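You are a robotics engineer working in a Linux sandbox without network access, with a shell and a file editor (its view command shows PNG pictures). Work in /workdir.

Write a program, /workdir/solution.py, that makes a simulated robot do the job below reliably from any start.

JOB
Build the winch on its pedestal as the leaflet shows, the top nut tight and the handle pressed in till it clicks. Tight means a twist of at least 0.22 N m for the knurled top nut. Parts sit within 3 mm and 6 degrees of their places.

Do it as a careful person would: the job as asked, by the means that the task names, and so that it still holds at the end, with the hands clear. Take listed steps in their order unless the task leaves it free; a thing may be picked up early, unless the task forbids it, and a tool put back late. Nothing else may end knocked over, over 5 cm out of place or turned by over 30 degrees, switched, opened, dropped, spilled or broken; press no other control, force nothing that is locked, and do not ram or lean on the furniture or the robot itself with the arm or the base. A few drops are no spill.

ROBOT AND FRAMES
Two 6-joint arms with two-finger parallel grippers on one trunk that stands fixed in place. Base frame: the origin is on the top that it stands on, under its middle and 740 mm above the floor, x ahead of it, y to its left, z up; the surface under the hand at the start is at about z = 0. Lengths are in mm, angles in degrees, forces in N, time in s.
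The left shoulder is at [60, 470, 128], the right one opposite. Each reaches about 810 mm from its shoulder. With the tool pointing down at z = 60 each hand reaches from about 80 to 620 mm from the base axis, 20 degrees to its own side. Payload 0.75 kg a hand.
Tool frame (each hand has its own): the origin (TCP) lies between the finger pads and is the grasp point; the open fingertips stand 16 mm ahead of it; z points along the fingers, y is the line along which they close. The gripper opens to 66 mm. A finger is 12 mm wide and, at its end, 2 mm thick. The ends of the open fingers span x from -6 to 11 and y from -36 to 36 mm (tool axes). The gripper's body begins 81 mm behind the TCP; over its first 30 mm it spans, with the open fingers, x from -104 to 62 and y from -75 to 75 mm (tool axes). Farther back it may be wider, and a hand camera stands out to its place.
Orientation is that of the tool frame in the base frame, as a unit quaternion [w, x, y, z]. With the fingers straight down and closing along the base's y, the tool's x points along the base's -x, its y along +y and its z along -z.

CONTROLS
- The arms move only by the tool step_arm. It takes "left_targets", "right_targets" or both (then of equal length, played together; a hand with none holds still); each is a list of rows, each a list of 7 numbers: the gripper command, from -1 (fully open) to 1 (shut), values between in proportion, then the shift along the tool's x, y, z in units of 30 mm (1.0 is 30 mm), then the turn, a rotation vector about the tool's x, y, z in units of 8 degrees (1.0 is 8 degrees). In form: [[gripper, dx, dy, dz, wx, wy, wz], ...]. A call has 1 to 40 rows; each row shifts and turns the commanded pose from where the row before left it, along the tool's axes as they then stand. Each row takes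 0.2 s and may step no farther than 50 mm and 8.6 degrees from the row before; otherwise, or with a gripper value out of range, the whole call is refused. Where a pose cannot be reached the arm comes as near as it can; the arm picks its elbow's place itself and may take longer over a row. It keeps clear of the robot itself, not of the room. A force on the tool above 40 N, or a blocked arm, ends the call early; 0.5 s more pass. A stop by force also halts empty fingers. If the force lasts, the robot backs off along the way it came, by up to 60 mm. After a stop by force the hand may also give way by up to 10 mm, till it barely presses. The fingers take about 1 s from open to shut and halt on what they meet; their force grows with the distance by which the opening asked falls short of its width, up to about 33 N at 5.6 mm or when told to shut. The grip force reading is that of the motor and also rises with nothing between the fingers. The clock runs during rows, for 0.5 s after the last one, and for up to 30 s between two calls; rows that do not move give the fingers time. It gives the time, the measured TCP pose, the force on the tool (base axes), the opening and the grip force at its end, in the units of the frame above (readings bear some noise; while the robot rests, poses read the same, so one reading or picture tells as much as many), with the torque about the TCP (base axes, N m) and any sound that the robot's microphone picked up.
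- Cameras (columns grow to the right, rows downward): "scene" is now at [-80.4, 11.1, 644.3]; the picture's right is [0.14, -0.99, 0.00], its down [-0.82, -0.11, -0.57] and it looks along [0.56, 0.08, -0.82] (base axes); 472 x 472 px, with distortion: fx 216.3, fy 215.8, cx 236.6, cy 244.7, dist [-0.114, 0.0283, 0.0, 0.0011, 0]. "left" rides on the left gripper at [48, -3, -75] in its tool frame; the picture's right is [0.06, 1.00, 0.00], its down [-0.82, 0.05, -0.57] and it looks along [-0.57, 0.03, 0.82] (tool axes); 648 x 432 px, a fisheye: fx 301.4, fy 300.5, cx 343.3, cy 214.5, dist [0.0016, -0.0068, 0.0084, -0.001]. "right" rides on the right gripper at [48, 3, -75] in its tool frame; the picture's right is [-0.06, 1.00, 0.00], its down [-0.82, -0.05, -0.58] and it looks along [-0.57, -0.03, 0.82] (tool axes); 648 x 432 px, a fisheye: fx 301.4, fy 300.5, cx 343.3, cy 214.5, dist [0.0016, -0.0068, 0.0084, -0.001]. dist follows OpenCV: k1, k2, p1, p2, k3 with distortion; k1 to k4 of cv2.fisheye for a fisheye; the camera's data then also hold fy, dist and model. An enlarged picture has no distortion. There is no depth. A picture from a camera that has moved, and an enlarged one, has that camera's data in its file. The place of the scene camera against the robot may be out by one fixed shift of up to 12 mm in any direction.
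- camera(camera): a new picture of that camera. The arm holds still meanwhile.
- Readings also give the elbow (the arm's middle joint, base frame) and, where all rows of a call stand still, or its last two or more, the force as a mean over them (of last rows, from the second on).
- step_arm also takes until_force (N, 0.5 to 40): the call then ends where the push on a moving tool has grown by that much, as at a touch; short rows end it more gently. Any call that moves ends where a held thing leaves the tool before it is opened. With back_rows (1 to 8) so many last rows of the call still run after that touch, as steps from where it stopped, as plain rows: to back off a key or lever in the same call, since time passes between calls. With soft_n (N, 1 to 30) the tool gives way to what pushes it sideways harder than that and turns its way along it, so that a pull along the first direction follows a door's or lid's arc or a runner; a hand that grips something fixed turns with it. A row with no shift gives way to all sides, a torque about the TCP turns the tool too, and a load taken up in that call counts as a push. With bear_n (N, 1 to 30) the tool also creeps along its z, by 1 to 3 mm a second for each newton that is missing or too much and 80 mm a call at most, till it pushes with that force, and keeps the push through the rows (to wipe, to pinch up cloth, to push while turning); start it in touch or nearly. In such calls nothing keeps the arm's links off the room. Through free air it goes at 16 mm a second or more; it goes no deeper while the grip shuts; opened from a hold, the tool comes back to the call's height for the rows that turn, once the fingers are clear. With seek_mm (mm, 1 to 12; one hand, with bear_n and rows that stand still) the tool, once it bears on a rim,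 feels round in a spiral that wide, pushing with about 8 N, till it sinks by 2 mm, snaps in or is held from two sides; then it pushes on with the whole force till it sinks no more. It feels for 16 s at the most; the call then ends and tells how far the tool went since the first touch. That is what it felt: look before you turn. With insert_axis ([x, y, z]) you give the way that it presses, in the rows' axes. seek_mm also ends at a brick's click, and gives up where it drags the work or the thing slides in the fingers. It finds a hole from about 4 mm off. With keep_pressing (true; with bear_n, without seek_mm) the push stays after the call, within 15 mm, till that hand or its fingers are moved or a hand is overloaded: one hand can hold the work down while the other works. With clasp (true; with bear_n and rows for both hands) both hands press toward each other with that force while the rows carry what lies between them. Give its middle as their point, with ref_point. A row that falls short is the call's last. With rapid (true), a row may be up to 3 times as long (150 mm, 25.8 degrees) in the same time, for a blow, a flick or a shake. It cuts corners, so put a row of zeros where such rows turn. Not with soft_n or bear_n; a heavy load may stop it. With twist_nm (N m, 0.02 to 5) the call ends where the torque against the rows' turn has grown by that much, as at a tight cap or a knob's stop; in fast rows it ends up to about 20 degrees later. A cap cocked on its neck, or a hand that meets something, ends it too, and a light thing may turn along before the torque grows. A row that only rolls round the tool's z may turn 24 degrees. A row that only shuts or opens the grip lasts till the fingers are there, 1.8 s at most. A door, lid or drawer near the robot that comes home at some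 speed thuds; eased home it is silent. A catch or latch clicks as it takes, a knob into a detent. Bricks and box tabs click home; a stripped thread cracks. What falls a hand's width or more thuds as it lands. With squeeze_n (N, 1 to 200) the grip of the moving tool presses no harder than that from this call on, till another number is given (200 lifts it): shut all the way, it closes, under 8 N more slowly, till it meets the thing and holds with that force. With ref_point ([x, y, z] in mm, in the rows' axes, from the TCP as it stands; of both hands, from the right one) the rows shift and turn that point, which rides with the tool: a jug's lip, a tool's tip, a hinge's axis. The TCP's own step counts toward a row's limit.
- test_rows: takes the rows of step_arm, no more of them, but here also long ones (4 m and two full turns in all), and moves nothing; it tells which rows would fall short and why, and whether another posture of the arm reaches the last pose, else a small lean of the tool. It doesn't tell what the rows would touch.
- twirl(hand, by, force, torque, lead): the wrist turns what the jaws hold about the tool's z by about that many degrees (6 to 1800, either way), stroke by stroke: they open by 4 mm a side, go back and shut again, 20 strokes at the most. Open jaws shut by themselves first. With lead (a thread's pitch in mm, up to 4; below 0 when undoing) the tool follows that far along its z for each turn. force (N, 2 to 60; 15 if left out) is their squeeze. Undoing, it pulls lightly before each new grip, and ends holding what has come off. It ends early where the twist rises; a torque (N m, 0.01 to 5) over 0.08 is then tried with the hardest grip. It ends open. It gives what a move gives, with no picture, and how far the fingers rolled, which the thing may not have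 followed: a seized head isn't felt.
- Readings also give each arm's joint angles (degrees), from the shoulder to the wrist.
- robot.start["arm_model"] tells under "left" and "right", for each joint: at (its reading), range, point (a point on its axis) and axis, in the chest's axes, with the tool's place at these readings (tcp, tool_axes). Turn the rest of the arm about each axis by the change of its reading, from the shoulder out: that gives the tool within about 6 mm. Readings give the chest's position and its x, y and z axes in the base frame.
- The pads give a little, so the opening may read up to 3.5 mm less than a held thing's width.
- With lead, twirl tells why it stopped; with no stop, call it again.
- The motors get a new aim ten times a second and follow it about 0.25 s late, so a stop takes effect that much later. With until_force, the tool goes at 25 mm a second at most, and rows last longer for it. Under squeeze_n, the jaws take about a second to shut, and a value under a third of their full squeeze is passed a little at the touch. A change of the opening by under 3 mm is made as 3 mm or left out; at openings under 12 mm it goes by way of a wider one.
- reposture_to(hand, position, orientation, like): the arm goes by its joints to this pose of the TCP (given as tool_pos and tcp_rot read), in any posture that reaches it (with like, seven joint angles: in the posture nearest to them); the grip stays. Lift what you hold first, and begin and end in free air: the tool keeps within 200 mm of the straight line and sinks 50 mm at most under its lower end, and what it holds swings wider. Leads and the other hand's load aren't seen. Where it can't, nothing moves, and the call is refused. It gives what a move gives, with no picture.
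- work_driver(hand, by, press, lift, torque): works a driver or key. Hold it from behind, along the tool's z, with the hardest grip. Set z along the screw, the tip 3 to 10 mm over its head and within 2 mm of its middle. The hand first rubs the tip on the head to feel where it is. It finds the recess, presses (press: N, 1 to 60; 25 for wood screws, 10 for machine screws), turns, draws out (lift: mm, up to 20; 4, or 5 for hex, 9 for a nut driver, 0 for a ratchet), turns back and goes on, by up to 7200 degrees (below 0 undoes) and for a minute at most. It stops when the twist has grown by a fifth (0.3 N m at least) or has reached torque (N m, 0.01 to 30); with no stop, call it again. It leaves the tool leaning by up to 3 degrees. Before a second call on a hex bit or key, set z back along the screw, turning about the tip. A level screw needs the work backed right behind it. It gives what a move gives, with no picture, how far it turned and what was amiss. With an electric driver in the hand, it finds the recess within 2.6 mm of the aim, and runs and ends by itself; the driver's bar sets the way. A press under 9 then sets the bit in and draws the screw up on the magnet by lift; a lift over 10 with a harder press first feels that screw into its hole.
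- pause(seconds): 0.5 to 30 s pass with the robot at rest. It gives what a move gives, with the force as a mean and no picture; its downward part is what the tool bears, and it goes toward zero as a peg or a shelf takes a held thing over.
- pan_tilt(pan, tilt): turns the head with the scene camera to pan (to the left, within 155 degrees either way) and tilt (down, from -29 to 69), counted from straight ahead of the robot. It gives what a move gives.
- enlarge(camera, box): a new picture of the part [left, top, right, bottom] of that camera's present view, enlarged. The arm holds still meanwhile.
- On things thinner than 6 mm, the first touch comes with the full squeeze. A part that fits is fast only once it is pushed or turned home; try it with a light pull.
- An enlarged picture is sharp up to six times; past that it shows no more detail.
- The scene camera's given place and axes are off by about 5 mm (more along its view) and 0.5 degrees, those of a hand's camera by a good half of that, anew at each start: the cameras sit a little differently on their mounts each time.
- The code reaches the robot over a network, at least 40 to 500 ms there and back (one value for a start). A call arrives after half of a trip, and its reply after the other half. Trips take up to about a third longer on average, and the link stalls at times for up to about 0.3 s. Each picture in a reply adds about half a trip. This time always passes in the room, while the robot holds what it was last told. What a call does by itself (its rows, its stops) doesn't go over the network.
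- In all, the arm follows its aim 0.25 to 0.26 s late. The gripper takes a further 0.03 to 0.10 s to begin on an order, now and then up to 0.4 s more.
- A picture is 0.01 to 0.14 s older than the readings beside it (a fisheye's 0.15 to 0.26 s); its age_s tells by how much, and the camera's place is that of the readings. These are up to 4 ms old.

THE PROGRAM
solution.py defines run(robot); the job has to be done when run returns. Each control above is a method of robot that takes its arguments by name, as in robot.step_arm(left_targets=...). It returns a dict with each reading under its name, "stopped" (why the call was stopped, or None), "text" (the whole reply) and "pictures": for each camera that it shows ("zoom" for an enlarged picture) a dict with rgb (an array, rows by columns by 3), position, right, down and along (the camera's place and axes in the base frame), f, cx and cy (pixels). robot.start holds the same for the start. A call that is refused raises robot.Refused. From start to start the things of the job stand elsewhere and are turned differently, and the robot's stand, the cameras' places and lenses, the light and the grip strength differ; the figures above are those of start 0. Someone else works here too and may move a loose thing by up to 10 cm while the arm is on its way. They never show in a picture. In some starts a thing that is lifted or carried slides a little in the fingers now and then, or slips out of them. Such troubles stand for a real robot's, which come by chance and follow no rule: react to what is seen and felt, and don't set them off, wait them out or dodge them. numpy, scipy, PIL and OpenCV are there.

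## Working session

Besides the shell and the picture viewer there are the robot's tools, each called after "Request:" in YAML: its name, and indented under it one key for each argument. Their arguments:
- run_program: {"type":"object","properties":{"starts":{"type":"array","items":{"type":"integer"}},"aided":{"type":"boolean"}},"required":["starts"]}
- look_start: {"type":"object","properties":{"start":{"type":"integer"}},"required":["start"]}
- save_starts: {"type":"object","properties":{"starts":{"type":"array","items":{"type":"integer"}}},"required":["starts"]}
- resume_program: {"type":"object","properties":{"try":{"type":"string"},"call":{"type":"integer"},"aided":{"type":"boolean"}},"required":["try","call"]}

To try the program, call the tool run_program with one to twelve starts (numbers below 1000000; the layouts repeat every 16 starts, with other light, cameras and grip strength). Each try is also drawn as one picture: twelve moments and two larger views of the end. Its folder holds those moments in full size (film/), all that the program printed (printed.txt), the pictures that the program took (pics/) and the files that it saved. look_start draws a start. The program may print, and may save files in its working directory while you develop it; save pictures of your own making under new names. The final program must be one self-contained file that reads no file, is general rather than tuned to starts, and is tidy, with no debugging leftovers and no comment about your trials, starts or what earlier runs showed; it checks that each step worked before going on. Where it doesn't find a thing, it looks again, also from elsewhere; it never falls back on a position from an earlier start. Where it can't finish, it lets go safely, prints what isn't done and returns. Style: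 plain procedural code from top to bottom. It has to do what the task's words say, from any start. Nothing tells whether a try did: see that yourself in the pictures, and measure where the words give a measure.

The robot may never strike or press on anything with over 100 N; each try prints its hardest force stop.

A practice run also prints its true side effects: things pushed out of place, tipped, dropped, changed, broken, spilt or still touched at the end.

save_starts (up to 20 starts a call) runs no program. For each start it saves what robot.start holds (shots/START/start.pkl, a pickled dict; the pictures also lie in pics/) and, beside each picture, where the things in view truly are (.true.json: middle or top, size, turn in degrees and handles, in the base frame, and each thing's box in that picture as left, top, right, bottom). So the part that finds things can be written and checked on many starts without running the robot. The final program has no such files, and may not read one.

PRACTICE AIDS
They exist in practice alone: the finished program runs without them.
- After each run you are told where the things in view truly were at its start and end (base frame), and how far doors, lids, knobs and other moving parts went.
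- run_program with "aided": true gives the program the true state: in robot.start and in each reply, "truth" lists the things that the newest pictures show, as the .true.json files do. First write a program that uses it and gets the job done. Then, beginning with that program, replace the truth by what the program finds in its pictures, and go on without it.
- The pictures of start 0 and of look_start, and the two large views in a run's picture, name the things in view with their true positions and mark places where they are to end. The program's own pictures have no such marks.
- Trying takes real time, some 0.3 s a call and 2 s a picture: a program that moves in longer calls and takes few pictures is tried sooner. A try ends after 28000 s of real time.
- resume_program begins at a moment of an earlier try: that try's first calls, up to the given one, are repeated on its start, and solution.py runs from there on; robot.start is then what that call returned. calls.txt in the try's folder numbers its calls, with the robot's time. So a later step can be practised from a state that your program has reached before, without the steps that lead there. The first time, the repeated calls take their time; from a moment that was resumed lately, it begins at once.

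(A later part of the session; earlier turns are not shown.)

View /workdir/v/a.png

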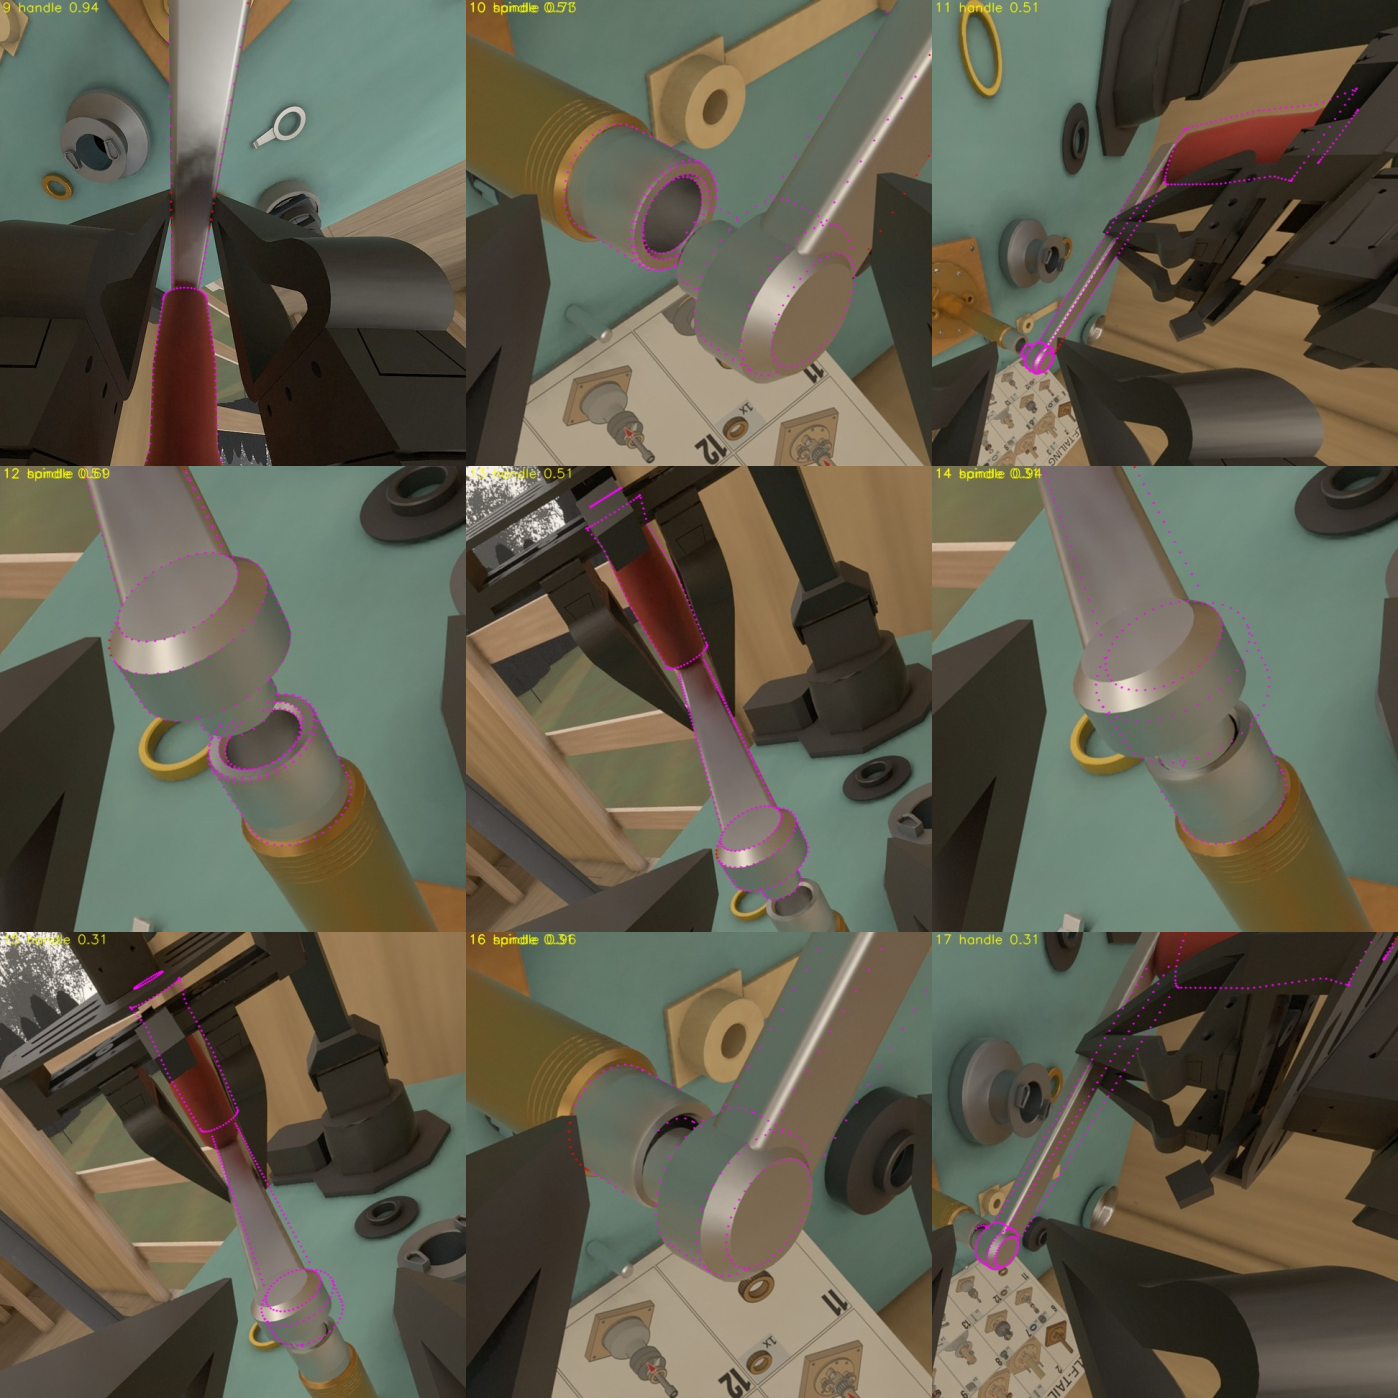

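```bash
cd /workdir && ls . src t dev runs | head -120 && wc -l src/*.py && cat src/00_head.py src/10_geometry.py src/20_arm.py
```

```text
.:
build.py
dev
pics
runs
shots
solution.py
src
start0
t
v

dev:
__pycache__
base.py
callof.py
debug.py
err1.py
err2.py
fake.py
fing.py
fm.py
h1.py
kin.py
lag1.py
ld.py
lib.py
m7.py
mont.py
mot.py
ped1.py
ped2.pkl
ped2.py
ped_cams.pkl
pnp0.py
r4.py
s1.py
s2.py
sect.py
trk.py
views.py

runs:
002_start1
003_start0
004_start0
005_start0
006_start0
007_start2
008_start0
008_start2
008_start7
009_start0
010_start0
011_start0
012_start2
012_start3
012_start4
013_start2
014_start2
015_start2
016_start2
017_start2
018_start2
019_start2
020_start2
021_start2
022_start2
023_start2
024_start2
025_start12
025_start9
026_start0
026_start1
026_start2
026_start3
026_start4
026_start5
026_start6
027_start10
027_start11
027_start13
027_start14
027_start15
027_start7
027_start8
028_start2

src:
00_head.py
10_geometry.py
20_arm.py
30_paths.py
40_vision.py
50_calibrate.py
55_pedestal.py
60_parts.py
65_survey.py
70_plan.py
80_handle.py

t:
aid.py
first
m1.py
m2.py
m3.py
m4.py
m5.py
m6.py
m7.py
m8.py
  115 src/00_head.py
   69 src/10_geometry.py
  192 src/20_arm.py
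  158 src/30_paths.py
  199 src/40_vision.py
  151 src/50_calibrate.py
   41 src/55_pedestal.py
  182 src/60_parts.py
   25 src/65_survey.py
  186 src/70_plan.py
  253 src/80_handle.py
 1571 total
"""Builds the self-tailing winch on its pedestal, part by part as the leaflet shows."""
import itertools

import cv2
import numpy as np
from numpy.linalg import inv, norm
from scipy.optimize import least_squares
from scipy.spatial.distance import cdist
from scipy.spatial.transform import Rotation
from debug import *  #D

# ---------------------------------------------------------------- the robot
HANDS = ('left', 'right')
OTHER = {'left': 'right', 'right': 'left'}
SHOULDER = {'left': np.array([60., 470, 128]), 'right': np.array([60., -470, 128])}
TURN_SIGN = {'left': -1, 'right': 1}
UPPER_ARM, FOREARM, HAND_LENGTH = (60, 0, 300), 300, 200
JOINT_RANGE = np.array([[-60, -100, 16, -150, 14, -174], [150, 68, 176, 150, 125, 174]])
PARK_POSTURE = np.array([5., -35, 108, 0, 100, 0])
HEAD_POSES = ((0, 58), (15, 52), (-15, 52))
MIDDLE_POSTURE = np.array([45., -10, 75, 0, 100, 0])
JOINT_SETS = np.array(list(itertools.product((0, 1), repeat=6)))[1:]
FREE_AIR = 28
ESCAPE_STEPS = np.array([12 * np.array(step) / norm(step) for step in itertools.product((-1, 0, 1), (-1, 0, 1), (0, 1))
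                         if any(step)])
JITTER = np.array([0.08, 0.1, 0.12, 0.12, 0.15, 0.15])
# How far the six joint readings, the shoulder's place and the camera's seat may be out.
ERROR_SPREAD = np.array([3.] * 6 + [12, 12, 5] + [5] * 3 + [1.2] * 3)
MAP_SCALE = 1.5
FAINTEST_EDGE = 0.004
SEARCH_PATTERN = [(0, 0)] * 2 + [(r * np.cos(a), r * np.sin(a)) for r, n in ((1.3, 6), (2.6, 10))
                                 for a in np.arange(n) * 2 * np.pi / n]

# The gripping face of a finger (x, z in the hand's frame), whose end is at z = 16.
PAD = np.array([(-1.9, 16), (8.1, 16), (13, 0), (-7.6, 0)])

# ---------------------------------------------------------------- the pedestal, from the foot of its post
POST_TOP, BOSS_TOP, POCKET_TOP = 183.1, 37.3, 38
BOSSES = ((0, 35), (0, -35))
BASE_POCKETS = ((29.9, 22.1, 141), (-29.9, -22.1, -39))
DRUM_POCKETS = ((0, 26, 180), (0, -26, 0))

# ---------------------------------------------------------------- the parts, each from the middle of its foot
# section: the cut (radius, height) through a round part, over its top from the inside to the outside.
# width: across the fingers.  bite: how far the fingers reach down over the top.  leans: of the hand, camera side up.
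# turns: the hand's headings against the part.  alike: the turn after which the part looks the same (0: any).
SMALL_LEANS = (35, 40, 30, -30, -40)
RING_LEANS = (40, 25, 10, 0, -15, -30, -40)
KINDS = {
    'pedestal': dict(section=[(0, 120), (8.39, 120), (8.39, 181.6), (9.65, POST_TOP), (13.73, POST_TOP), (14.95, 181.6),
                              (14.95, 50), (18, 50), (18, 25), (61.9, 25), (61.9, 20)], alike=180),
    'pin': dict(section=[(0, 30), (3, 30), (4, 29), (4, 1)], width=8, bite=10, leans=SMALL_LEANS),
    'gear': dict(section=[(4.25, 0), (4.25, 12), (16, 12), (16, 0)], width=31.5, bite=8, leans=SMALL_LEANS,
                 turns=(11.25,), alike=22.5),
    'pawl': dict(section=[(0, 14), (8.5, 14), (8.5, 0)], width=17, bite=6.5, leans=SMALL_LEANS, turns=(90, -90), alike=360),
    'washer': dict(section=[(15.25, 1), (15.25, 4), (16.25, 5), (24.45, 5), (24.95, 4.5), (24.95, 0.5)], width=50, bite=7,
                   leans=(45,) + RING_LEANS),
    'cage': dict(section=[(15.35, 1), (15.35, 23), (16.35, 24), (20.5, 24), (21, 23.5), (21, 0.5)], width=42, bite=13,
                 leans=(45,) + RING_LEANS),
    'spacer': dict(section=[(15.3, 1), (15.3, 9), (16.3, 10), (19.95, 10), (20.45, 9.5), (20.45, 0.5)], width=41, bite=7,
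                   leans=(45,) + RING_LEANS),
    'drum': dict(section=[(21.3, 31), (21.3, 89), (22.3, 90), (39, 90), (39, 86), (31, 83), (28, 79), (28, 48), (30, 45),
                          (57, 33.5), (59.9, 29.5), (59.9, 0)], width=56, bite=30, leans=(-80,),
                 turns=range(0, 180, 15), alike=180, over='cage'),
    'deep jaw': dict(section=[(15.3, 22), (15.3, 33), (16.3, 34), (21, 34), (22, 33), (22, 24), (42, 19), (42, 0)],
                     width=44, bite=7.5, leans=RING_LEANS),
    'ring': dict(section=[(22.3, 1), (22.3, 8), (23.3, 9), (26.95, 9), (27.45, 8.5), (27.45, 0.5)], width=55, bite=6.5,
                 leans=RING_LEANS),
    'flat jaw': dict(section=[(15.3, 1), (15.3, 14), (16.3, 15), (21, 15), (22, 14), (22, 6.3), (42, 4.5), (42, 1)],
                     width=44, bite=6.5, leans=RING_LEANS),
    'feeder': dict(section=[(15.25, 1), (15.25, 8), (16.25, 9), (22.45, 9), (22.95, 8.5), (22.95, 0.5)], width=46, bite=6.5,
                   leans=RING_LEANS, turns=(0, 25, -25, 50, -50, 180, 155, -155, 130, -130), alike=360),
    'nut': dict(section=[(15.3, 1), (15.3, 11), (16.3, 12), (24.45, 12), (25, 11.5), (25, 0.5)], width=50.5, bite=8,
                leans=(0, -8, -15, 15, -25, 25, -40)),
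    'spindle': dict(section=[(0, 104), (8.6, 104), (8.6, 121), (9.6, 122), (11.95, 122), (12.45, 121.5), (12.45, 100),
                             (8, 100), (8, 1)], width=25, bite=13, leans=(-20, -40, 0, 20, 40), over='nut'),
    'handle': dict(section=[(0, 30), (12, 30), (16, 26), (16, 14), (8.3, 14), (8.3, 1)], width=19.5, bite=15,
                   leans=(0, -12, 15, -25, 30, -40, 45, -55, 60), turns=(0, 180), alike=360, over='spindle'),
    'knob': dict(section=[(0, 122), (9, 122), (16, 116), (13.3, 106), (15.5, 79), (14, 43)]),
}
# The handle's bar from the head to the knob (x, half width, underside, top), and where along it its weight lies.
BAR = np.array([(13, 11, 16, 28), (178, 8.5, 29, 41)])
KNOB, BALANCE = 192, 128
PAWL_TOP = [(-8, 1.55), (-6, 3.63), (-2.85, 3.63), (7.25, 1.47)]
PAWL_SIDE = [(-8.5, 1.7), (-6.2, 4), (-2.8, 4), (8.5, 1.6)]
POCKET_RIMS = ([(-10, 2.5), (-6.7, 5.5), (-2.6, 5.5), (10, 2.9)], [(-11.2, 3), (-7.2, 6.7), (-2.5, 6.7), (11.2, 3.8)])

# ---------------------------------------------------------------- the leaflet's steps
# The part, what carries it, its seat there (x, y, z, turn), and the heights over the seat at which it is clear of
# the work, at which its close fit begins, and at which it may be let go.
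DROPS = (2, 10, 20, 35, 50)
STEPS = [dict(zip(('kind', 'on', 'seat', 'clear', 'entry', 'release'), row)) for row in [
    *[('pin', 'pedestal', (x, y, 25, 0), 12.3, 12.3, (1,)) for x, y in BOSSES],
    *[('gear', 'pedestal', (x, y, BOSS_TOP, 0), 17.7, 17.7, (1,)) for x, y in BOSSES],
    *[('pawl', 'pedestal', (x, y, POCKET_TOP - 5, turn), 5, 5, (1,)) for x, y, turn in BASE_POCKETS],
    *[(kind, 'pedestal', (0, 0, z, 0), POST_TOP - z, POST_TOP - z, DROPS)
      for kind, z in (('washer', 52), ('cage', 57), ('spacer', 81), ('cage', 91))],
    ('drum', 'pedestal', (0, 0, 27, 90), 156, 58, (1,)),
    *[('pawl', 'drum', (x, y, 94, turn), 5, 5, (1,)) for x, y, turn in DRUM_POCKETS],
    ('deep jaw', 'pedestal', (0, 0, 117, 0), 66, 45, DROPS[:2]),
    ('ring', 'pedestal', (0, 0, 141, 0), 42, 10, (2, 5)),
    ('flat jaw', 'pedestal', (0, 0, 151, 0), 32, 32, (1,)),
    ('feeder', 'pedestal', (0, 0, 166, 180), 17, 17, (1,)),
    ('nut', 'pedestal', (0, 0, 181, 0), 2, 2, (0,)),
    ('spindle', 'pedestal', (0, 0, 84, 0), 99, 99, (1,)),
    ('handle', 'pedestal', (0, 0, 192, -90), 14, 14, (2,)),
]]

ARM, JOB = {}, {}


class Trouble(Exception):
    """A step did not work."""


# ---------------------------------------------------------------- geometry
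# Poses are 4 x 4 matrices (or stacks of them), lengths mm, angles degrees.

def about(axis, degrees):
    """The turn about the x, y or z axis (0, 1, 2)."""
    a = np.radians(degrees)
    i, j = (axis + 1) % 3, (axis + 2) % 3
    m = np.zeros(np.shape(a) + (4, 4))
    m[..., axis, axis] = m[..., 3, 3] = 1
    m[..., i, i] = m[..., j, j] = np.cos(a)
    m[..., j, i], m[..., i, j] = np.sin(a), -np.sin(a)
    return m


def shift(x, y, z):
    m = np.tile(np.eye(4), np.broadcast(x, y, z).shape + (1, 1))
    m[..., 0, 3], m[..., 1, 3], m[..., 2, 3] = x, y, z
    return m


def pose(six):
    """The pose of a shift and a rotation vector."""
    m = np.eye(4)
    m[:3, 3] = six[:3]
    m[:3, :3] = cv2.Rodrigues(np.radians(np.asarray(six[3:], float)))[0]
    return m


def six_of(m):
    return np.r_[m[:3, 3], Rotation.from_matrix(m[:3, :3]).as_rotvec(degrees=True)]


def carry(m, points):
    """Points taken through a pose."""
    points = np.asarray(points, float)
    moved = points @ np.swapaxes(m[..., :3, :3], -1, -2)
    return moved + (m[..., :3, 3] if points.ndim == 1 else m[..., None, :3, 3])


def nudged(m, six, point=(0, 0, 0)):
    """A pose shifted, and turned about a point of its own, along the outer axes."""
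    centre = carry(m, point)
    return shift(*centre) @ pose(six) @ shift(*-centre) @ m


def gap(a, b, point=(0, 0, 0)):
    """The nudge that takes pose a to pose b."""
    return np.r_[carry(b, point) - carry(a, point), six_of(b @ inv(a))[3:]]


def wrap(degrees):
    return (degrees + 180) % 360 - 180


def heading(v):
    return np.degrees(np.arctan2(v[..., 1], v[..., 0]))


def lean_of(m):
    """How far a pose's z axis is from upright."""
    return np.degrees(np.arccos(np.clip(m[..., 2, 2], -1, 1)))


def slopes(function, x, step=0.01):
    """A function's value and its derivatives."""
    value = function(x)
    return value, np.stack([(function(x + d) - value) / step for d in step * np.eye(len(x))], -1)


# ---------------------------------------------------------------- the arms' kinematics

def chain(h, q):
    """The elbow, wrist and tool frames at joint angles q."""
    q = np.asarray(q, float)
    s = TURN_SIGN[h]
    elbow = shift(*SHOULDER[h]) @ about(2, s * q[..., 0]) @ about(1, q[..., 1]) @ shift(*UPPER_ARM)
    wrist = elbow @ about(1, q[..., 2]) @ shift(0, 0, FOREARM)
    tool = wrist @ about(2, s * q[..., 3]) @ about(1, q[..., 4]) @ about(2, s * q[..., 5])
    return elbow, wrist, tool @ shift(0, 0, HAND_LENGTH)


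def solve_chain(h, tool):
    """The joint angles of a tool frame; not-a-number beyond the reach."""
    s = TURN_SIGN[h]
    w = tool[..., :3, 3] - HAND_LENGTH * tool[..., :3, 2] - SHOULDER[h]
    upper, offset = norm(UPPER_ARM), np.degrees(np.arctan2(UPPER_ARM[0], UPPER_ARM[2]))
    d = norm(w, axis=-1)
    with np.errstate(invalid='ignore'):
        at_shoulder = np.degrees(np.arccos((upper ** 2 + d ** 2 - FOREARM ** 2) / (2 * upper * d)))
        at_elbow = np.degrees(np.arccos((upper ** 2 + FOREARM ** 2 - d ** 2) / (2 * upper * FOREARM)))
    lift = np.degrees(np.arccos(w[..., 2] / d)) - at_shoulder - offset
    bend = 180 - at_elbow + offset
    m = about(1, -lift - bend) @ about(2, -heading(w)) @ tool
    return np.stack([s * heading(w), lift, bend, s * heading(m[..., :2, 2]), lean_of(m),
                     s * heading(m[..., 2, :2] * [-1, 1])], -1)


def camera_pose(h, q, errors=None):
    """Where a hand's camera truly is at the joint readings q."""
    e = ARM[h]['errors'] if errors is None else errors
    return shift(*e[6:9]) @ chain(h, q + e[:6])[2] @ ARM[h]['mount'] @ pose(e[9:])


def hand_pose(h, q=None):
    """Where the fingers truly are, now or at the joint readings q."""
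    return camera_pose(h, ARM[h]['q'] if q is None else q) @ inv(ARM[h]['eye'])


def joints_for(h, hand):
    """The joint readings at which the fingers truly are at this pose."""
    e = ARM[h]['errors']
    tool = shift(*-e[6:9]) @ hand @ ARM[h]['eye'] @ inv(ARM[h]['mount'] @ pose(e[9:]))
    return solve_chain(h, tool) - e[:6]


def joint_room(q):
    """The degrees left to the nearest joint limit, or till the wrist is over the shoulder; below zero out of reach."""
    lift, bend = np.radians(q[..., 1]), np.radians(q[..., 2])
    outward = UPPER_ARM[0] * np.cos(lift) + UPPER_ARM[2] * np.sin(lift) + FOREARM * np.sin(lift + bend)
    room = np.minimum(q - JOINT_RANGE[0], JOINT_RANGE[1] - q).min(-1)
    return np.nan_to_num(np.minimum(room, (outward - 70) / 4), nan=-90)


def droop(h, q):
    """How far each joint's command lies from its reading at rest, and the friction's play about that."""
    elbow, _, tool = chain(h, q)
    reach = norm(carry(tool, (0, 0, -110))[:2] - SHOULDER[h][:2])
    inner = (elbow[:2, 3] - SHOULDER[h][:2]) @ about(2, TURN_SIGN[h] * q[0])[:2, 0]
    shoulder_sag, elbow_sag = 0.0022 * reach + 0.0012 * inner, 0.0027 * abs(reach - inner)
    return (np.array([0, -shoulder_sag, -elbow_sag, 0, 0, 0]),
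            np.array([0.2, 0.1 + 0.5 * shoulder_sag, 0.1 + 0.45 * elbow_sag, 0.13, 0.12, 0.25]))


# ---------------------------------------------------------------- moving

def take_readings(reply):
    JOB['clicked'] |= 'click' in reply['text']
    for h, arm in ARM.items():
        tool = shift(*reply[h + '_tool_pos'])
        tool[:3, :3] = Rotation.from_quat(np.roll(reply[h + '_tcp_rot'], -1)).as_matrix()
        arm['q'] = solve_chain(h, tool)
        if joint_room(arm['q']) < -20:
            arm['q'] = np.delete(reply[h + '_joint angles'], 2)
        arm['tool'] = tool
        arm['width'], arm['force'] = reply[h + '_grip_width'], np.array(reply[h + '_force'])
        arm['reply'] = reply  #D


def play(h, aims, **options):
    """Commands a list of joint angles, one a row. Returns why the arm stopped, or None."""
    arm = ARM[h]
    for first in range(0, len(aims), 40):
        part = [arm['aim']] + list(aims[first:first + 40])
        tools = chain(h, part)[2]
        steps = [six_of(inv(a) @ b) / [30, 30, 30, 8, 8, 8] for a, b in zip(tools, tools[1:])]
        rows = [[arm['grip']] + np.where(abs(step) < 1e-9, 0, step).tolist() for step in steps]
        reply = JOB['robot'].step_arm(**{h + '_targets': rows}, **options)
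        arm['aim'] = part[-1]
        take_readings(reply)
        note_call(h, reply)  #D
        if reply['stopped'] or 'out of reach' in reply['text']:
            arm['aim'], arm['adrift'] = arm['q'] + arm['sag'], True
            return reply['stopped'] or 'out of reach'
    return None


def spaced(h, way, pace=1.0):
    """Rows along a way of joint angles, each within what a row may step."""
    way = np.array(way)
    fine = np.vstack([way[:1]] + [np.linspace(a, b, 13)[1:] for a, b in zip(way, way[1:])])
    tools = chain(h, fine)[2]
    far = norm(np.diff(tools[:, :3, 3], axis=0), axis=1)
    turned = np.degrees(norm(np.diff(tools[:, :3, :3], axis=0), axis=(1, 2))) / np.sqrt(2)
    cost = np.max([far / 42, turned / 7.5, abs(np.diff(fine, axis=0)).max(1) / 12], 0) / pace
    total = np.r_[0, np.cumsum(cost + 1e-9)]
    marks = np.linspace(0, total[-1], int(total[-1]) + 2)[1:]
    return list(np.stack([np.interp(marks, total, column) for column in fine.T], 1))


def follow(h, way, pace=1.0, wait=2, **options):
    """Leads the joints' readings along a way, allowing for sag and friction. At the end each joint is aimed at the
    middle of its play, where it does not creep."""
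    arm = ARM[h]
    own_sag = np.clip(arm['sag'] - droop(h, arm['q'])[0], -1.5, 1.5)
    aims, last = [arm['aim']], arm['q']
    for q in way:
        sag, slack = droop(h, q)
        aims.append(q + sag + own_sag + slack * np.clip((q - last) / 0.3, -1, 1))
        last = q
    stopped = play(h, spaced(h, aims, pace) + aims[-1:] * wait + [last + sag + own_sag], **options)
    lag = aims[-1] - arm['q']
    arm['sag'] = droop(h, arm['q'])[0] + own_sag / 2 if stopped else np.clip(sag + own_sag, lag - slack, lag + slack)
    return stopped


def line(h, start, goal):
    """The joint readings along a straight move of the hand."""
    change = gap(start, goal)
    count = 1 + int(max(norm(change[:3]) / 12, norm(change[3:]) / 5))
    return joints_for(h, np.array([nudged(start, change * k / count) for k in range(1, count + 1)]))


def glide(h, goal, pace=0.5, wait=2):
    way = line(h, hand_pose(h), goal)
    if joint_room(way).min() < -3:
        raise Trouble('the %s arm cannot reach' % h)
    return follow(h, way, pace, wait)


def creep(h, goal, point, tolerance):
    """One small correction toward a hand pose. Friction and the motors' jitter make every joint that moves
    miss a little, so only those move that are worth it; the others are aimed at the middle of their play."""
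    arm = ARM[h]
    q = arm['q']
    slack = droop(h, q)[1]
    miss, effect = slopes(lambda x: gap(goal, hand_pose(h, x), point) / tolerance, q)
    best = None
    for moving in JOINT_SETS:
        part = effect * moving
        change = -np.linalg.solve(part.T @ part + 0.3 * np.eye(6), part.T @ miss)
        cost = norm(miss + effect @ change) ** 2 + norm(part * JITTER) ** 2
        if best is None or cost < best[0]:
            best = cost, change
    change = best[1]
    aim = q + change + arm['sag'] + slack * np.sign(change.round(4))
    stopped = play(h, spaced(h, [arm['aim'], aim], 0.25) + [aim] * 2 + [q + change + arm['sag']])
    lag, moved = aim - arm['q'], arm['q'] - q
    edge = lag - slack * np.sign(moved)
    arm['sag'] = np.where(abs(moved) > 0.08, 0.5 * (arm['sag'] + edge), arm['sag'])
    arm['sag'] = np.clip(arm['sag'], lag - slack, lag + slack)
    return stopped


def settle(h, goal, point=(0, 0, 0), across=0.5, up=1.0, turn=0.8, tries=12):
    """Brings a point of the hand to its place at this pose. Tells whether it got within the tolerances."""
    tolerance = np.array([across, across, up, turn, turn, turn])
    for attempt in range(tries + 1):
        miss = gap(goal, hand_pose(h), point) / tolerance
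        note_settle(h, attempt, miss * tolerance)  #D
        if max(norm(miss[:2]), abs(miss[2:]).max()) < 1 + 0.6 * attempt / tries:
            return True
        if attempt == tries or creep(h, goal, point, tolerance):
            return False


def set_fingers(h, width, **options):
    """Opens the fingers to a width; at 0 they shut on what is between them."""
    arm = ARM[h]
    arm['grip'] = float(np.clip(1 - width / 33, -1, 1))
    play(h, [arm['aim']] * 2, **options)


def reposture(h, q):
    """Goes by the robot's own joint move, after which the commanded pose is known exactly."""
    tool = chain(h, q)[2]
    take_readings(JOB['robot'].reposture_to(
        hand=h, position=tool[:3, 3].tolist(), like=np.insert(q, 2, 0).tolist(),
        orientation=np.roll(Rotation.from_matrix(tool[:3, :3]).as_quat(), 1).tolist()))
    ARM[h].update(aim=np.array(q, float), adrift=False)
```

```bash
cd /workdir && cat src/30_paths.py src/40_vision.py
```

```text
# ---------------------------------------------------------------- keeping clear
# An obstacle is an upright rounded block: x, y, turn, half length, half width, rounding, top.

def block(x, y, radius, top, turn=0, length=0, width=0):
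    return [x, y, turn, length, width, radius, top]


def hand_balls(width):
    """Balls (x, y, z, radius) that stand for a gripper with its fingers this far apart."""
    balls = []
    for z in (16, 10, 3, -5, -14, -24, -34, -45):
        k = (16 - z) / 61
        for x in np.linspace(-4 - 22 * k, 9 + 20 * k, 3 + int(4 * k)):
            balls += [(x, s * (width / 2 + t), z, 0) for s in (-1, 1) for t in (0, 2.5 + 21.5 * k)]
    balls += [(x, s * (width / 2 + t), -58, 0) for x in (-19, 0, 19) for s in (-1, 1) for t in (0, 12, 24)]
    balls += [(x, y, z, 0) for x, z in ((19, -70), (0, -70), (-19, -70), (30, -94), (-30, -94))
              for y in np.linspace(-75, 75, 13)]
    balls += [(x, y, z, 0) for x, z in ((-87, -90), (-95, -93), (-104, -113), (-68, -130), (-70, -97), (-50, -100))
              for y in (-22, -7, 7, 22)]
    balls += [(x, y, z, 0) for x, z in ((54, -70), (63, -83), (50, -93), (41, -80)) for y in (-11, 0, 11)]
    balls += [(0, y, -115, 33) for y in (-15, 15)] + [(0, 0, z, 36) for z in (-145, -175, -200, -225)]
    return np.array(balls, float)


def distances(balls, obstacles):
    """How far each ball is from the nearest obstacle."""
    o = np.array(obstacles, float).reshape(-1, 7)
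    flat = balls.reshape(-1, 4)
    near = flat[:, 2] - flat[:, 3]
    for x, y, turn, length, width, radius, top in o:
        size = np.hypot(length, width) + radius + 80
        k = np.flatnonzero((abs(flat[:, 0] - x) < size) & (abs(flat[:, 1] - y) < size) & (flat[:, 2] < top + 80))
        local = abs((flat[k, :2] - (x, y)) @ about(2, turn)[:2, :2])
        side = norm(np.maximum(local - (length, width), 0), axis=1) - radius
        above = flat[k, 2] - top
        apart = np.where((side > 0) & (above > 0), np.hypot(side, above), np.maximum(side, above))
        near[k] = np.minimum(near[k], apart - flat[k, 3])
    return near.reshape(balls.shape[:-1])


def arm_balls(h, q, width, load=None):
    """The balls of a hand, of what it holds and of its forearm, at a stack of joint readings."""
    own = hand_balls(width) if load is None else np.vstack([hand_balls(width), load])
    elbow, wrist, _ = chain(h, q + ARM[h]['errors'][:6])
    forearm = np.stack([elbow[:, :3, 3] * k + wrist[:, :3, 3] * (1 - k) for k in np.linspace(0.15, 1, 6)], 1)
    centres = np.concatenate([carry(hand_pose(h, q), own[:, :3]), forearm + ARM[h]['errors'][6:9]], 1)
    radii = np.broadcast_to(np.r_[own[:, 3], [42] * 6], centres.shape[:2])
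    return np.dstack([centres, radii])


def present_balls(h):
    return arm_balls(h, ARM[h]['q'][None], ARM[h]['width'], ARM[h]['load'])[0]


def clearance(h, q, width, obstacles, load=None, tips=0, theirs=None):
    """The least distance of an arm from the obstacles, the top and the other arm, for a stack of joint readings.
    The fingers' ends count as so much (tips) farther off; theirs are the other arm's balls, if not its present ones."""
    q = np.atleast_2d(q)
    clear = np.full(len(q), -99.0)
    ok = joint_room(q) > -10
    if ok.any():
        balls = arm_balls(h, q[ok], width, load)
        apart = distances(balls, obstacles)
        own = hand_balls(width)
        apart[:, :len(own)] += tips * np.clip((own[:, 2] + 20) / 30, 0, 1)
        clear[ok] = apart.min(1)
    theirs = present_balls(OTHER[h]) if theirs is None else theirs
    if ok.any() and len(theirs):
        theirs = np.vstack([theirs[theirs[:, 3] > 0], theirs[::5]])
        mine = np.concatenate([balls[:, ::4], balls[:, -12:]], 1)
        between = cdist(mine[..., :3].reshape(-1, 3), theirs[:, :3]) - theirs[:, 3] - mine[..., 3].reshape(-1, 1)
        clear[ok] = np.minimum(clear[ok], between.reshape(len(mine), -1).min(1) - 20)
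    return clear


def risen(h, q, height):
    """A way straight up by this height, drawn in toward the shoulder where the arm's reach ends."""
    start = hand_pose(h, q)
    inward = SHOULDER[h][:2] - start[:2, 3]
    way, drawn = [], 0
    for up in np.arange(20, height + 10, 20):
        pulls = drawn + np.arange(0, 45, 4.0)
        x, y = np.outer(inward / norm(inward), pulls)
        options = joints_for(h, shift(x, y, up) @ start)
        good = (joint_room(options) > min(1, joint_room(q) - 1)) & (abs(options - q).max(1) < 90)
        if not good.any():
            break
        q, drawn = options[good.argmax()], pulls[good.argmax()]
        way.append(q)
    return way


def escape(h, q, obstacles):
    """A way from the joint readings q out into free air, each step toward the most room."""
    arm = ARM[h]
    way, clear = [q], clearance(h, q, arm['width'], obstacles, arm['load'])[0]
    while clear < FREE_AIR + 4 and len(way) < 20:
        options = joints_for(h, shift(*ESCAPE_STEPS.T) @ hand_pose(h, way[-1]))
        good = (joint_room(options) > min(1, joint_room(q) - 1)) & (abs(options - way[-1]).max(1) < 25)
        clears = np.where(good, clearance(h, options, arm['width'], obstacles, arm['load']), -99)
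        best = (clears + 0.25 * ESCAPE_STEPS[:, 2]).argmax()
        if clears[best] < clear - 0.5:
            break
        way.append(options[best])
        clear = clears[best]
    return way


def through(knots):
    return [q for a, b in zip(knots, knots[1:]) for q in np.linspace(a, b, 3 + int(abs(b - a).max() / 2.5))[1:]]


def route(h, goal, obstacles):
    """A clear way to the joint readings goal: straight, or else out, up, across and down."""
    arm = ARM[h]

    def clear_of(way):
        return clearance(h, np.array(way), arm['width'], obstacles, arm['load'])
    way = through([arm['q'], goal])
    hands = hand_pose(h, np.array(way))[:, :3, 3]
    wanted = [clear_of(q) - 2 + 0.25 * norm(hands - hand_pose(h, q)[:3, 3], axis=1) for q in (arm['q'], goal)]
    if (clear_of(way) > np.minimum(FREE_AIR, np.min(wanted, 0))).all():
        return way
    out, back = escape(h, arm['q'], obstacles), escape(h, goal, obstacles)
    wanted = min(FREE_AIR, clear_of([out[-1], back[-1]]).min() - 2)
    offsets = np.random.default_rng(0).normal(size=(20, 6)) * np.linspace(3, 25, 20)[:, None]
    offsets[:, 1] -= np.linspace(15, 50, 20)
    vias = np.clip((out[-1] + back[-1]) / 2 + offsets, JOINT_RANGE[0] + 8, JOINT_RANGE[1] - 8)
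    best = None
    for via in [[], *vias[:, None], [MIDDLE_POSTURE]]:
        for level in (0, 110, 150, 190, 230, 270, 310) if len(via) == 0 else (0, 250):
            up, down = ([q] + risen(h, q, level - hand_pose(h, q)[2, 3]) for q in (out[-1], back[-1]))
            way = up[1:] + through([up[-1], *via, down[-1]]) + down[-2::-1]
            clear = clear_of(way).min()
            if best is None or clear > best[0]:
                best = clear, out[1:] + way + back[-2::-1]
            if clear >= wanted:
                return best[1]
    if best[0] < min(12, wanted):
        raise Trouble('no clear way for the %s arm' % h)
    return best[1]


def travel(h, goal):
    """Takes an arm through free air to the joint readings goal."""
    arm = ARM[h]
    if arm['adrift']:
        reposture(h, arm['aim'])
    stopped = follow(h, route(h, goal, all_obstacles()), 0.7 if arm['load'] is not None else 1.0, 3)
    if stopped:
        raise Trouble('the %s arm was stopped on its way: %s' % (h, stopped))


def park(h):
    if abs(ARM[h]['q'] - PARK_POSTURE).max() > 5:
        travel(h, PARK_POSTURE)


# ---------------------------------------------------------------- cameras

def given_pose(picture):
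    m = shift(*picture['position'])
    u, _, v = np.linalg.svd(np.array([picture['right'], picture['down'], picture['along']], float).T)
    m[:3, :3] = u @ v
    return m


def project(picture, points):
    """The pixels of points given in the camera's own frame."""
    x, y, z = points[..., 0], points[..., 1], points[..., 2]
    k = picture.get('dist')
    if picture.get('model') == 'fisheye':
        r = np.hypot(x, y) + 1e-9
        angle = np.arctan2(r, z)
        scale = angle * np.polyval([k[3], k[2], k[1], k[0], 1], angle ** 2) / r
        u, v = x * scale, y * scale
    else:
        u, v = x / np.maximum(z, 1e-3), y / np.maximum(z, 1e-3)
        if k is not None:
            r2 = np.minimum(u * u + v * v, 4)
            scale = np.polyval([k[4], k[1], k[0], 1], r2)
            u, v = (u * scale + 2 * k[2] * u * v + k[3] * (r2 + 2 * u * u),
                    v * scale + 2 * k[3] * u * v + k[2] * (r2 + 2 * v * v))
    return np.stack([picture['f'] * u + picture['cx'], picture.get('fy', picture['f']) * v + picture['cy']], -1)


def pixels(picture, points):
    """The pixels of points of the room."""
    return project(picture, carry(inv(picture['pose']), points))


def snap(camera, points=None, margin=10):
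    """A new picture; with points (in the camera's own frame), an enlarged one that takes them in."""
    if points is None:
        reply = JOB['robot'].camera(camera=camera)
    else:
        whole = JOB['lens'][camera]
        size = np.array(whole['rgb'].shape[1::-1])
        spots = np.clip(project(whole, np.asarray(points, float)), 0, size)
        half = np.clip(np.ptp(spots, axis=0).max() / 2 + margin, 40, size.min() / 2)
        middle = np.clip((spots.min(0) + spots.max(0)) / 2, half, size - half)
        reply = JOB['robot'].enlarge(camera=camera, box=[int(v) for v in np.r_[middle - half, middle + half]])
    picture = dict(next(iter(reply['pictures'].values())), camera=camera)
    if camera in ARM:
        picture.update(q=ARM[camera]['q'], width=ARM[camera]['width'], pose=camera_pose(camera, ARM[camera]['q']))
    else:
        picture['pose'] = JOB['head_error'] @ given_pose(picture)
    note_picture(picture, reply)  #D
    return picture


def sample(image, spots):
    spots = spots.astype(np.float32)
    return cv2.remap(image, spots[..., 0], spots[..., 1], cv2.INTER_LINEAR, borderMode=cv2.BORDER_REPLICATE)


def tones(picture):
    """Log brightness and two colour differences, in which an edge is as strong in shade as in light."""
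    if 'tones' not in picture:
        level = np.log(cv2.GaussianBlur(picture['rgb'].astype(np.float32), (0, 0), 1.0) + 4) / 2
        picture['tones'] = np.dstack([level.mean(2), 1.5 * (level[..., 0] - level[..., 1]), level[..., 1] - level[..., 2]])
    return picture['tones']


# ---------------------------------------------------------------- fitting a thing's edges to pictures
# Edges are rows of a point and the direction of the edge there, in the thing's own frame.

def circle(radius, z, centre=(0, 0), count=40):
    a = (np.arange(count) + 0.5) * 2 * np.pi / count
    return np.c_[centre[0] + radius * np.cos(a), centre[1] + radius * np.sin(a), np.full(count, z),
                 -np.sin(a), np.cos(a), np.zeros(count)]


def segment(a, b, count=8):
    a, b = np.array(a, float), np.array(b, float)
    return np.c_[a + (np.arange(count)[:, None] + 0.5) / count * (b - a), np.tile((b - a) / norm(b - a), (count, 1))]


def polygon(corners, z, spacing=1.5):
    corners = np.c_[corners, np.full(len(corners), z)]
    return np.vstack([segment(a, b, 1 + int(norm(b - a) / spacing)) for a, b in zip(corners, np.roll(corners, -1, 0))])


def flanks(low, high, eye, count=10):
    """The two outlines, seen from the eye, of an upright cylinder or cone between two circles (radius, height)."""
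    (r0, z0), (r1, z1) = low, high
    at_eye = r0 + (r1 - r0) * (eye[2] - z0) / (z1 - z0)
    spread = np.degrees(np.arccos(np.clip(at_eye / (norm(eye[:2]) + 1e-9), -1, 1)))
    ways = [about(2, heading(eye) + s * spread)[:2, 0] for s in (-1, 1)]
    return np.vstack([segment([*r0 * way, z0], [*r1 * way, z1], count) for way in ways])


def behind(points, eye, radius, low, high, centre=(0, 0)):
    """Which points an upright cylinder hides from the eye."""
    ray, start = eye - points[:, :3], points[:, :2] - centre
    a, b = (ray[:, :2] ** 2).sum(1) + 1e-9, (start * ray[:, :2]).sum(1)
    square = b * b - a * ((start ** 2).sum(1) - radius ** 2)
    root = np.sqrt(np.maximum(square, 0))
    levels = np.sort((np.array([low, high]) - points[:, 2:3]) / (ray[:, 2:] + 1e-9), axis=1)
    enter = np.maximum(np.maximum((-b - root) / a, levels[:, 0]), 0)
    return (square > 0) & (np.minimum(np.minimum((root - b) / a, levels[:, 1]), 1) > enter)


def edge_pixels(picture, seen, edges):
    """Where edges lie in a picture, and their normals; seen is the thing's pose in the camera's frame."""
    spots = project(picture, carry(seen, edges[:, :3]))
    along = project(picture, carry(seen, edges[:, :3] + 0.1 * edges[:, 3:6])) - spots
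    along /= norm(along, axis=1, keepdims=True) + 1e-12
    return spots, along[:, ::-1] * [-1, 1]


def uncovered(picture, spots, border=4):
    """Which pixels lie in the picture and are not behind the camera's own fingers."""
    height, width = picture['rgb'].shape[:2]
    inside = ((spots > border) & (spots < (width - border - 1, height - border - 1))).all(-1)
    if 'fingers' not in picture:
        picture['fingers'] = finger_mask(picture)
    return inside & (picture['fingers'][np.clip(spots[..., 1], 0, height - 1).astype(int),
                                        np.clip(spots[..., 0], 0, width - 1).astype(int)] == 0)


def nearest_edges(picture, spots, normals, reach):
    """How far along each normal the likeliest edge of the picture lies, and its strength."""
    steps = np.arange(-reach - 2, reach + 3.0)
    across = spots[:, None] + steps[:, None] * normals[:, None]
    strip = sum(sample(tones(picture), across + k * normals[:, None, ::-1] * [-1, 1]) for k in (-2, 0, 2)) / 3
    slope = norm(strip[:, 2:] - strip[:, :-2], axis=2) / 2
    peaks = (slope[:, 1:-1] >= slope[:, 2:]) & (slope[:, 1:-1] > slope[:, :-2])
    score = peaks * np.sqrt(slope[:, 1:-1]) * np.exp(-(steps[2:-2] / reach) ** 2)
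    rows, best = np.arange(len(spots)), score.argmax(1) + 1
    before, top, after = slope[rows, best - 1], slope[rows, best], slope[rows, best + 1]
    offset = steps[best + 1] + np.clip(0.5 * (before - after) / (before - 2 * top + after - 1e-12), -0.5, 0.5)
    return offset, top * (score.max(1) > 0)


def fit_edges(pictures, edges_from, seen_in, x, spread, reaches=(10, 6, 4, 3), prior=None):
    """Fits the numbers x so that a thing's edges lie on those of the pictures. seen_in(x, picture) is the thing's
    pose in the camera's frame, edges_from(eye, picture) its visible edges, spread how far x may be from the prior.
    Returns x, the share of the visible edges that were met, their number, and what the pictures tell about x."""
    x = np.array(x, float)
    prior = x.copy() if prior is None else prior
    stiffness = np.diag(1 / np.asarray(spread, float) ** 2)
    for reach in reaches:
        misses, effects, count = [np.zeros(0)], [np.zeros((0, len(x)))], 0
        for picture in pictures:
            seen = seen_in(x, picture)
            edges = edges_from(inv(seen)[:3, 3], picture)
            spots, normals = edge_pixels(picture, seen, edges)
            keep = uncovered(picture, spots)
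            if not keep.any():
                continue
            edges, spots, normals = edges[keep], spots[keep], normals[keep]
            offset, strength = nearest_edges(picture, spots, normals, reach)
            effect = slopes(lambda y: (project(picture, carry(seen_in(y, picture), edges[:, :3])) * normals).sum(1), x)[1]
            misses.append(-offset[strength > FAINTEST_EDGE])
            effects.append(effect[strength > FAINTEST_EDGE])
            count += len(edges)
        miss, effect, change = np.concatenate(misses), np.vstack(effects), np.zeros(len(x))
        for scale in np.linspace(reach / 2, reach / 5, 8):
            weight = 1 / (1 + ((miss + effect @ change) / scale) ** 2) ** 2
            told = effect.T @ (effect * weight[:, None])
            change = -np.linalg.solve(told + stiffness, effect.T @ (weight * miss) + stiffness @ (x - prior))
        x += change
    return x, (abs(miss + effect @ change) < 1.2).sum() / max(count, 1), count, told


def slide_to_match(picture, guesses, edges, reach):
    """Of some guesses at a thing's pose in the camera's frame, the one that matches the picture best when it is
    slid by up to reach pixels. Returns its index, the slide and the match."""
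    shrink = max(1.0, reach / 30)
    key = ('ridges', round(shrink, 1))
    shrink = key[1]
    if key not in picture:
        small = cv2.resize(tones(picture), None, fx=1 / shrink, fy=1 / shrink, interpolation=cv2.INTER_AREA)
        small = cv2.GaussianBlur(small, (0, 0), 1.0)
        free = uncovered(picture, (np.dstack(np.meshgrid(*map(np.arange, small.shape[1::-1]))) + 0.5) * shrink)
        gx, gy = cv2.Sobel(small, -1, 1, 0) / 8, cv2.Sobel(small, -1, 0, 1) / 8
        picture[key] = []
        for a in np.arange(8) * np.pi / 8:
            ridge = norm(gx * np.float32(np.cos(a)) + gy * np.float32(np.sin(a)), axis=2)
            ridge /= ridge + 0.02
            picture[key].append(np.pad((ridge - cv2.GaussianBlur(ridge, (0, 0), 6)) * free, 70))
    ridges, r = picture[key], int(reach / shrink) + 1
    best = None
    for index, seen in enumerate(guesses):
        spots, normals = edge_pixels(picture, seen, edges)
        match = np.zeros((2 * r + 1, 2 * r + 1), np.float32)
        corners = np.round((spots + 0.5) / shrink - 0.5).astype(int) + 70 - r
        for (u, v), k in zip(corners, np.round(heading(normals) / 22.5).astype(int) % 8):
            if 0 <= u < ridges[k].shape[1] - 2 * r and 0 <= v < ridges[k].shape[0] - 2 * r:
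                match += ridges[k][v:v + 2 * r + 1, u:u + 2 * r + 1]
        v, u = np.unravel_index(match.argmax(), match.shape)
        if best is None or match[v, u] / len(edges) > best[2]:
            best = index, np.array([u - r, v - r]) * shrink, match[v, u] / len(edges)
    return best
```

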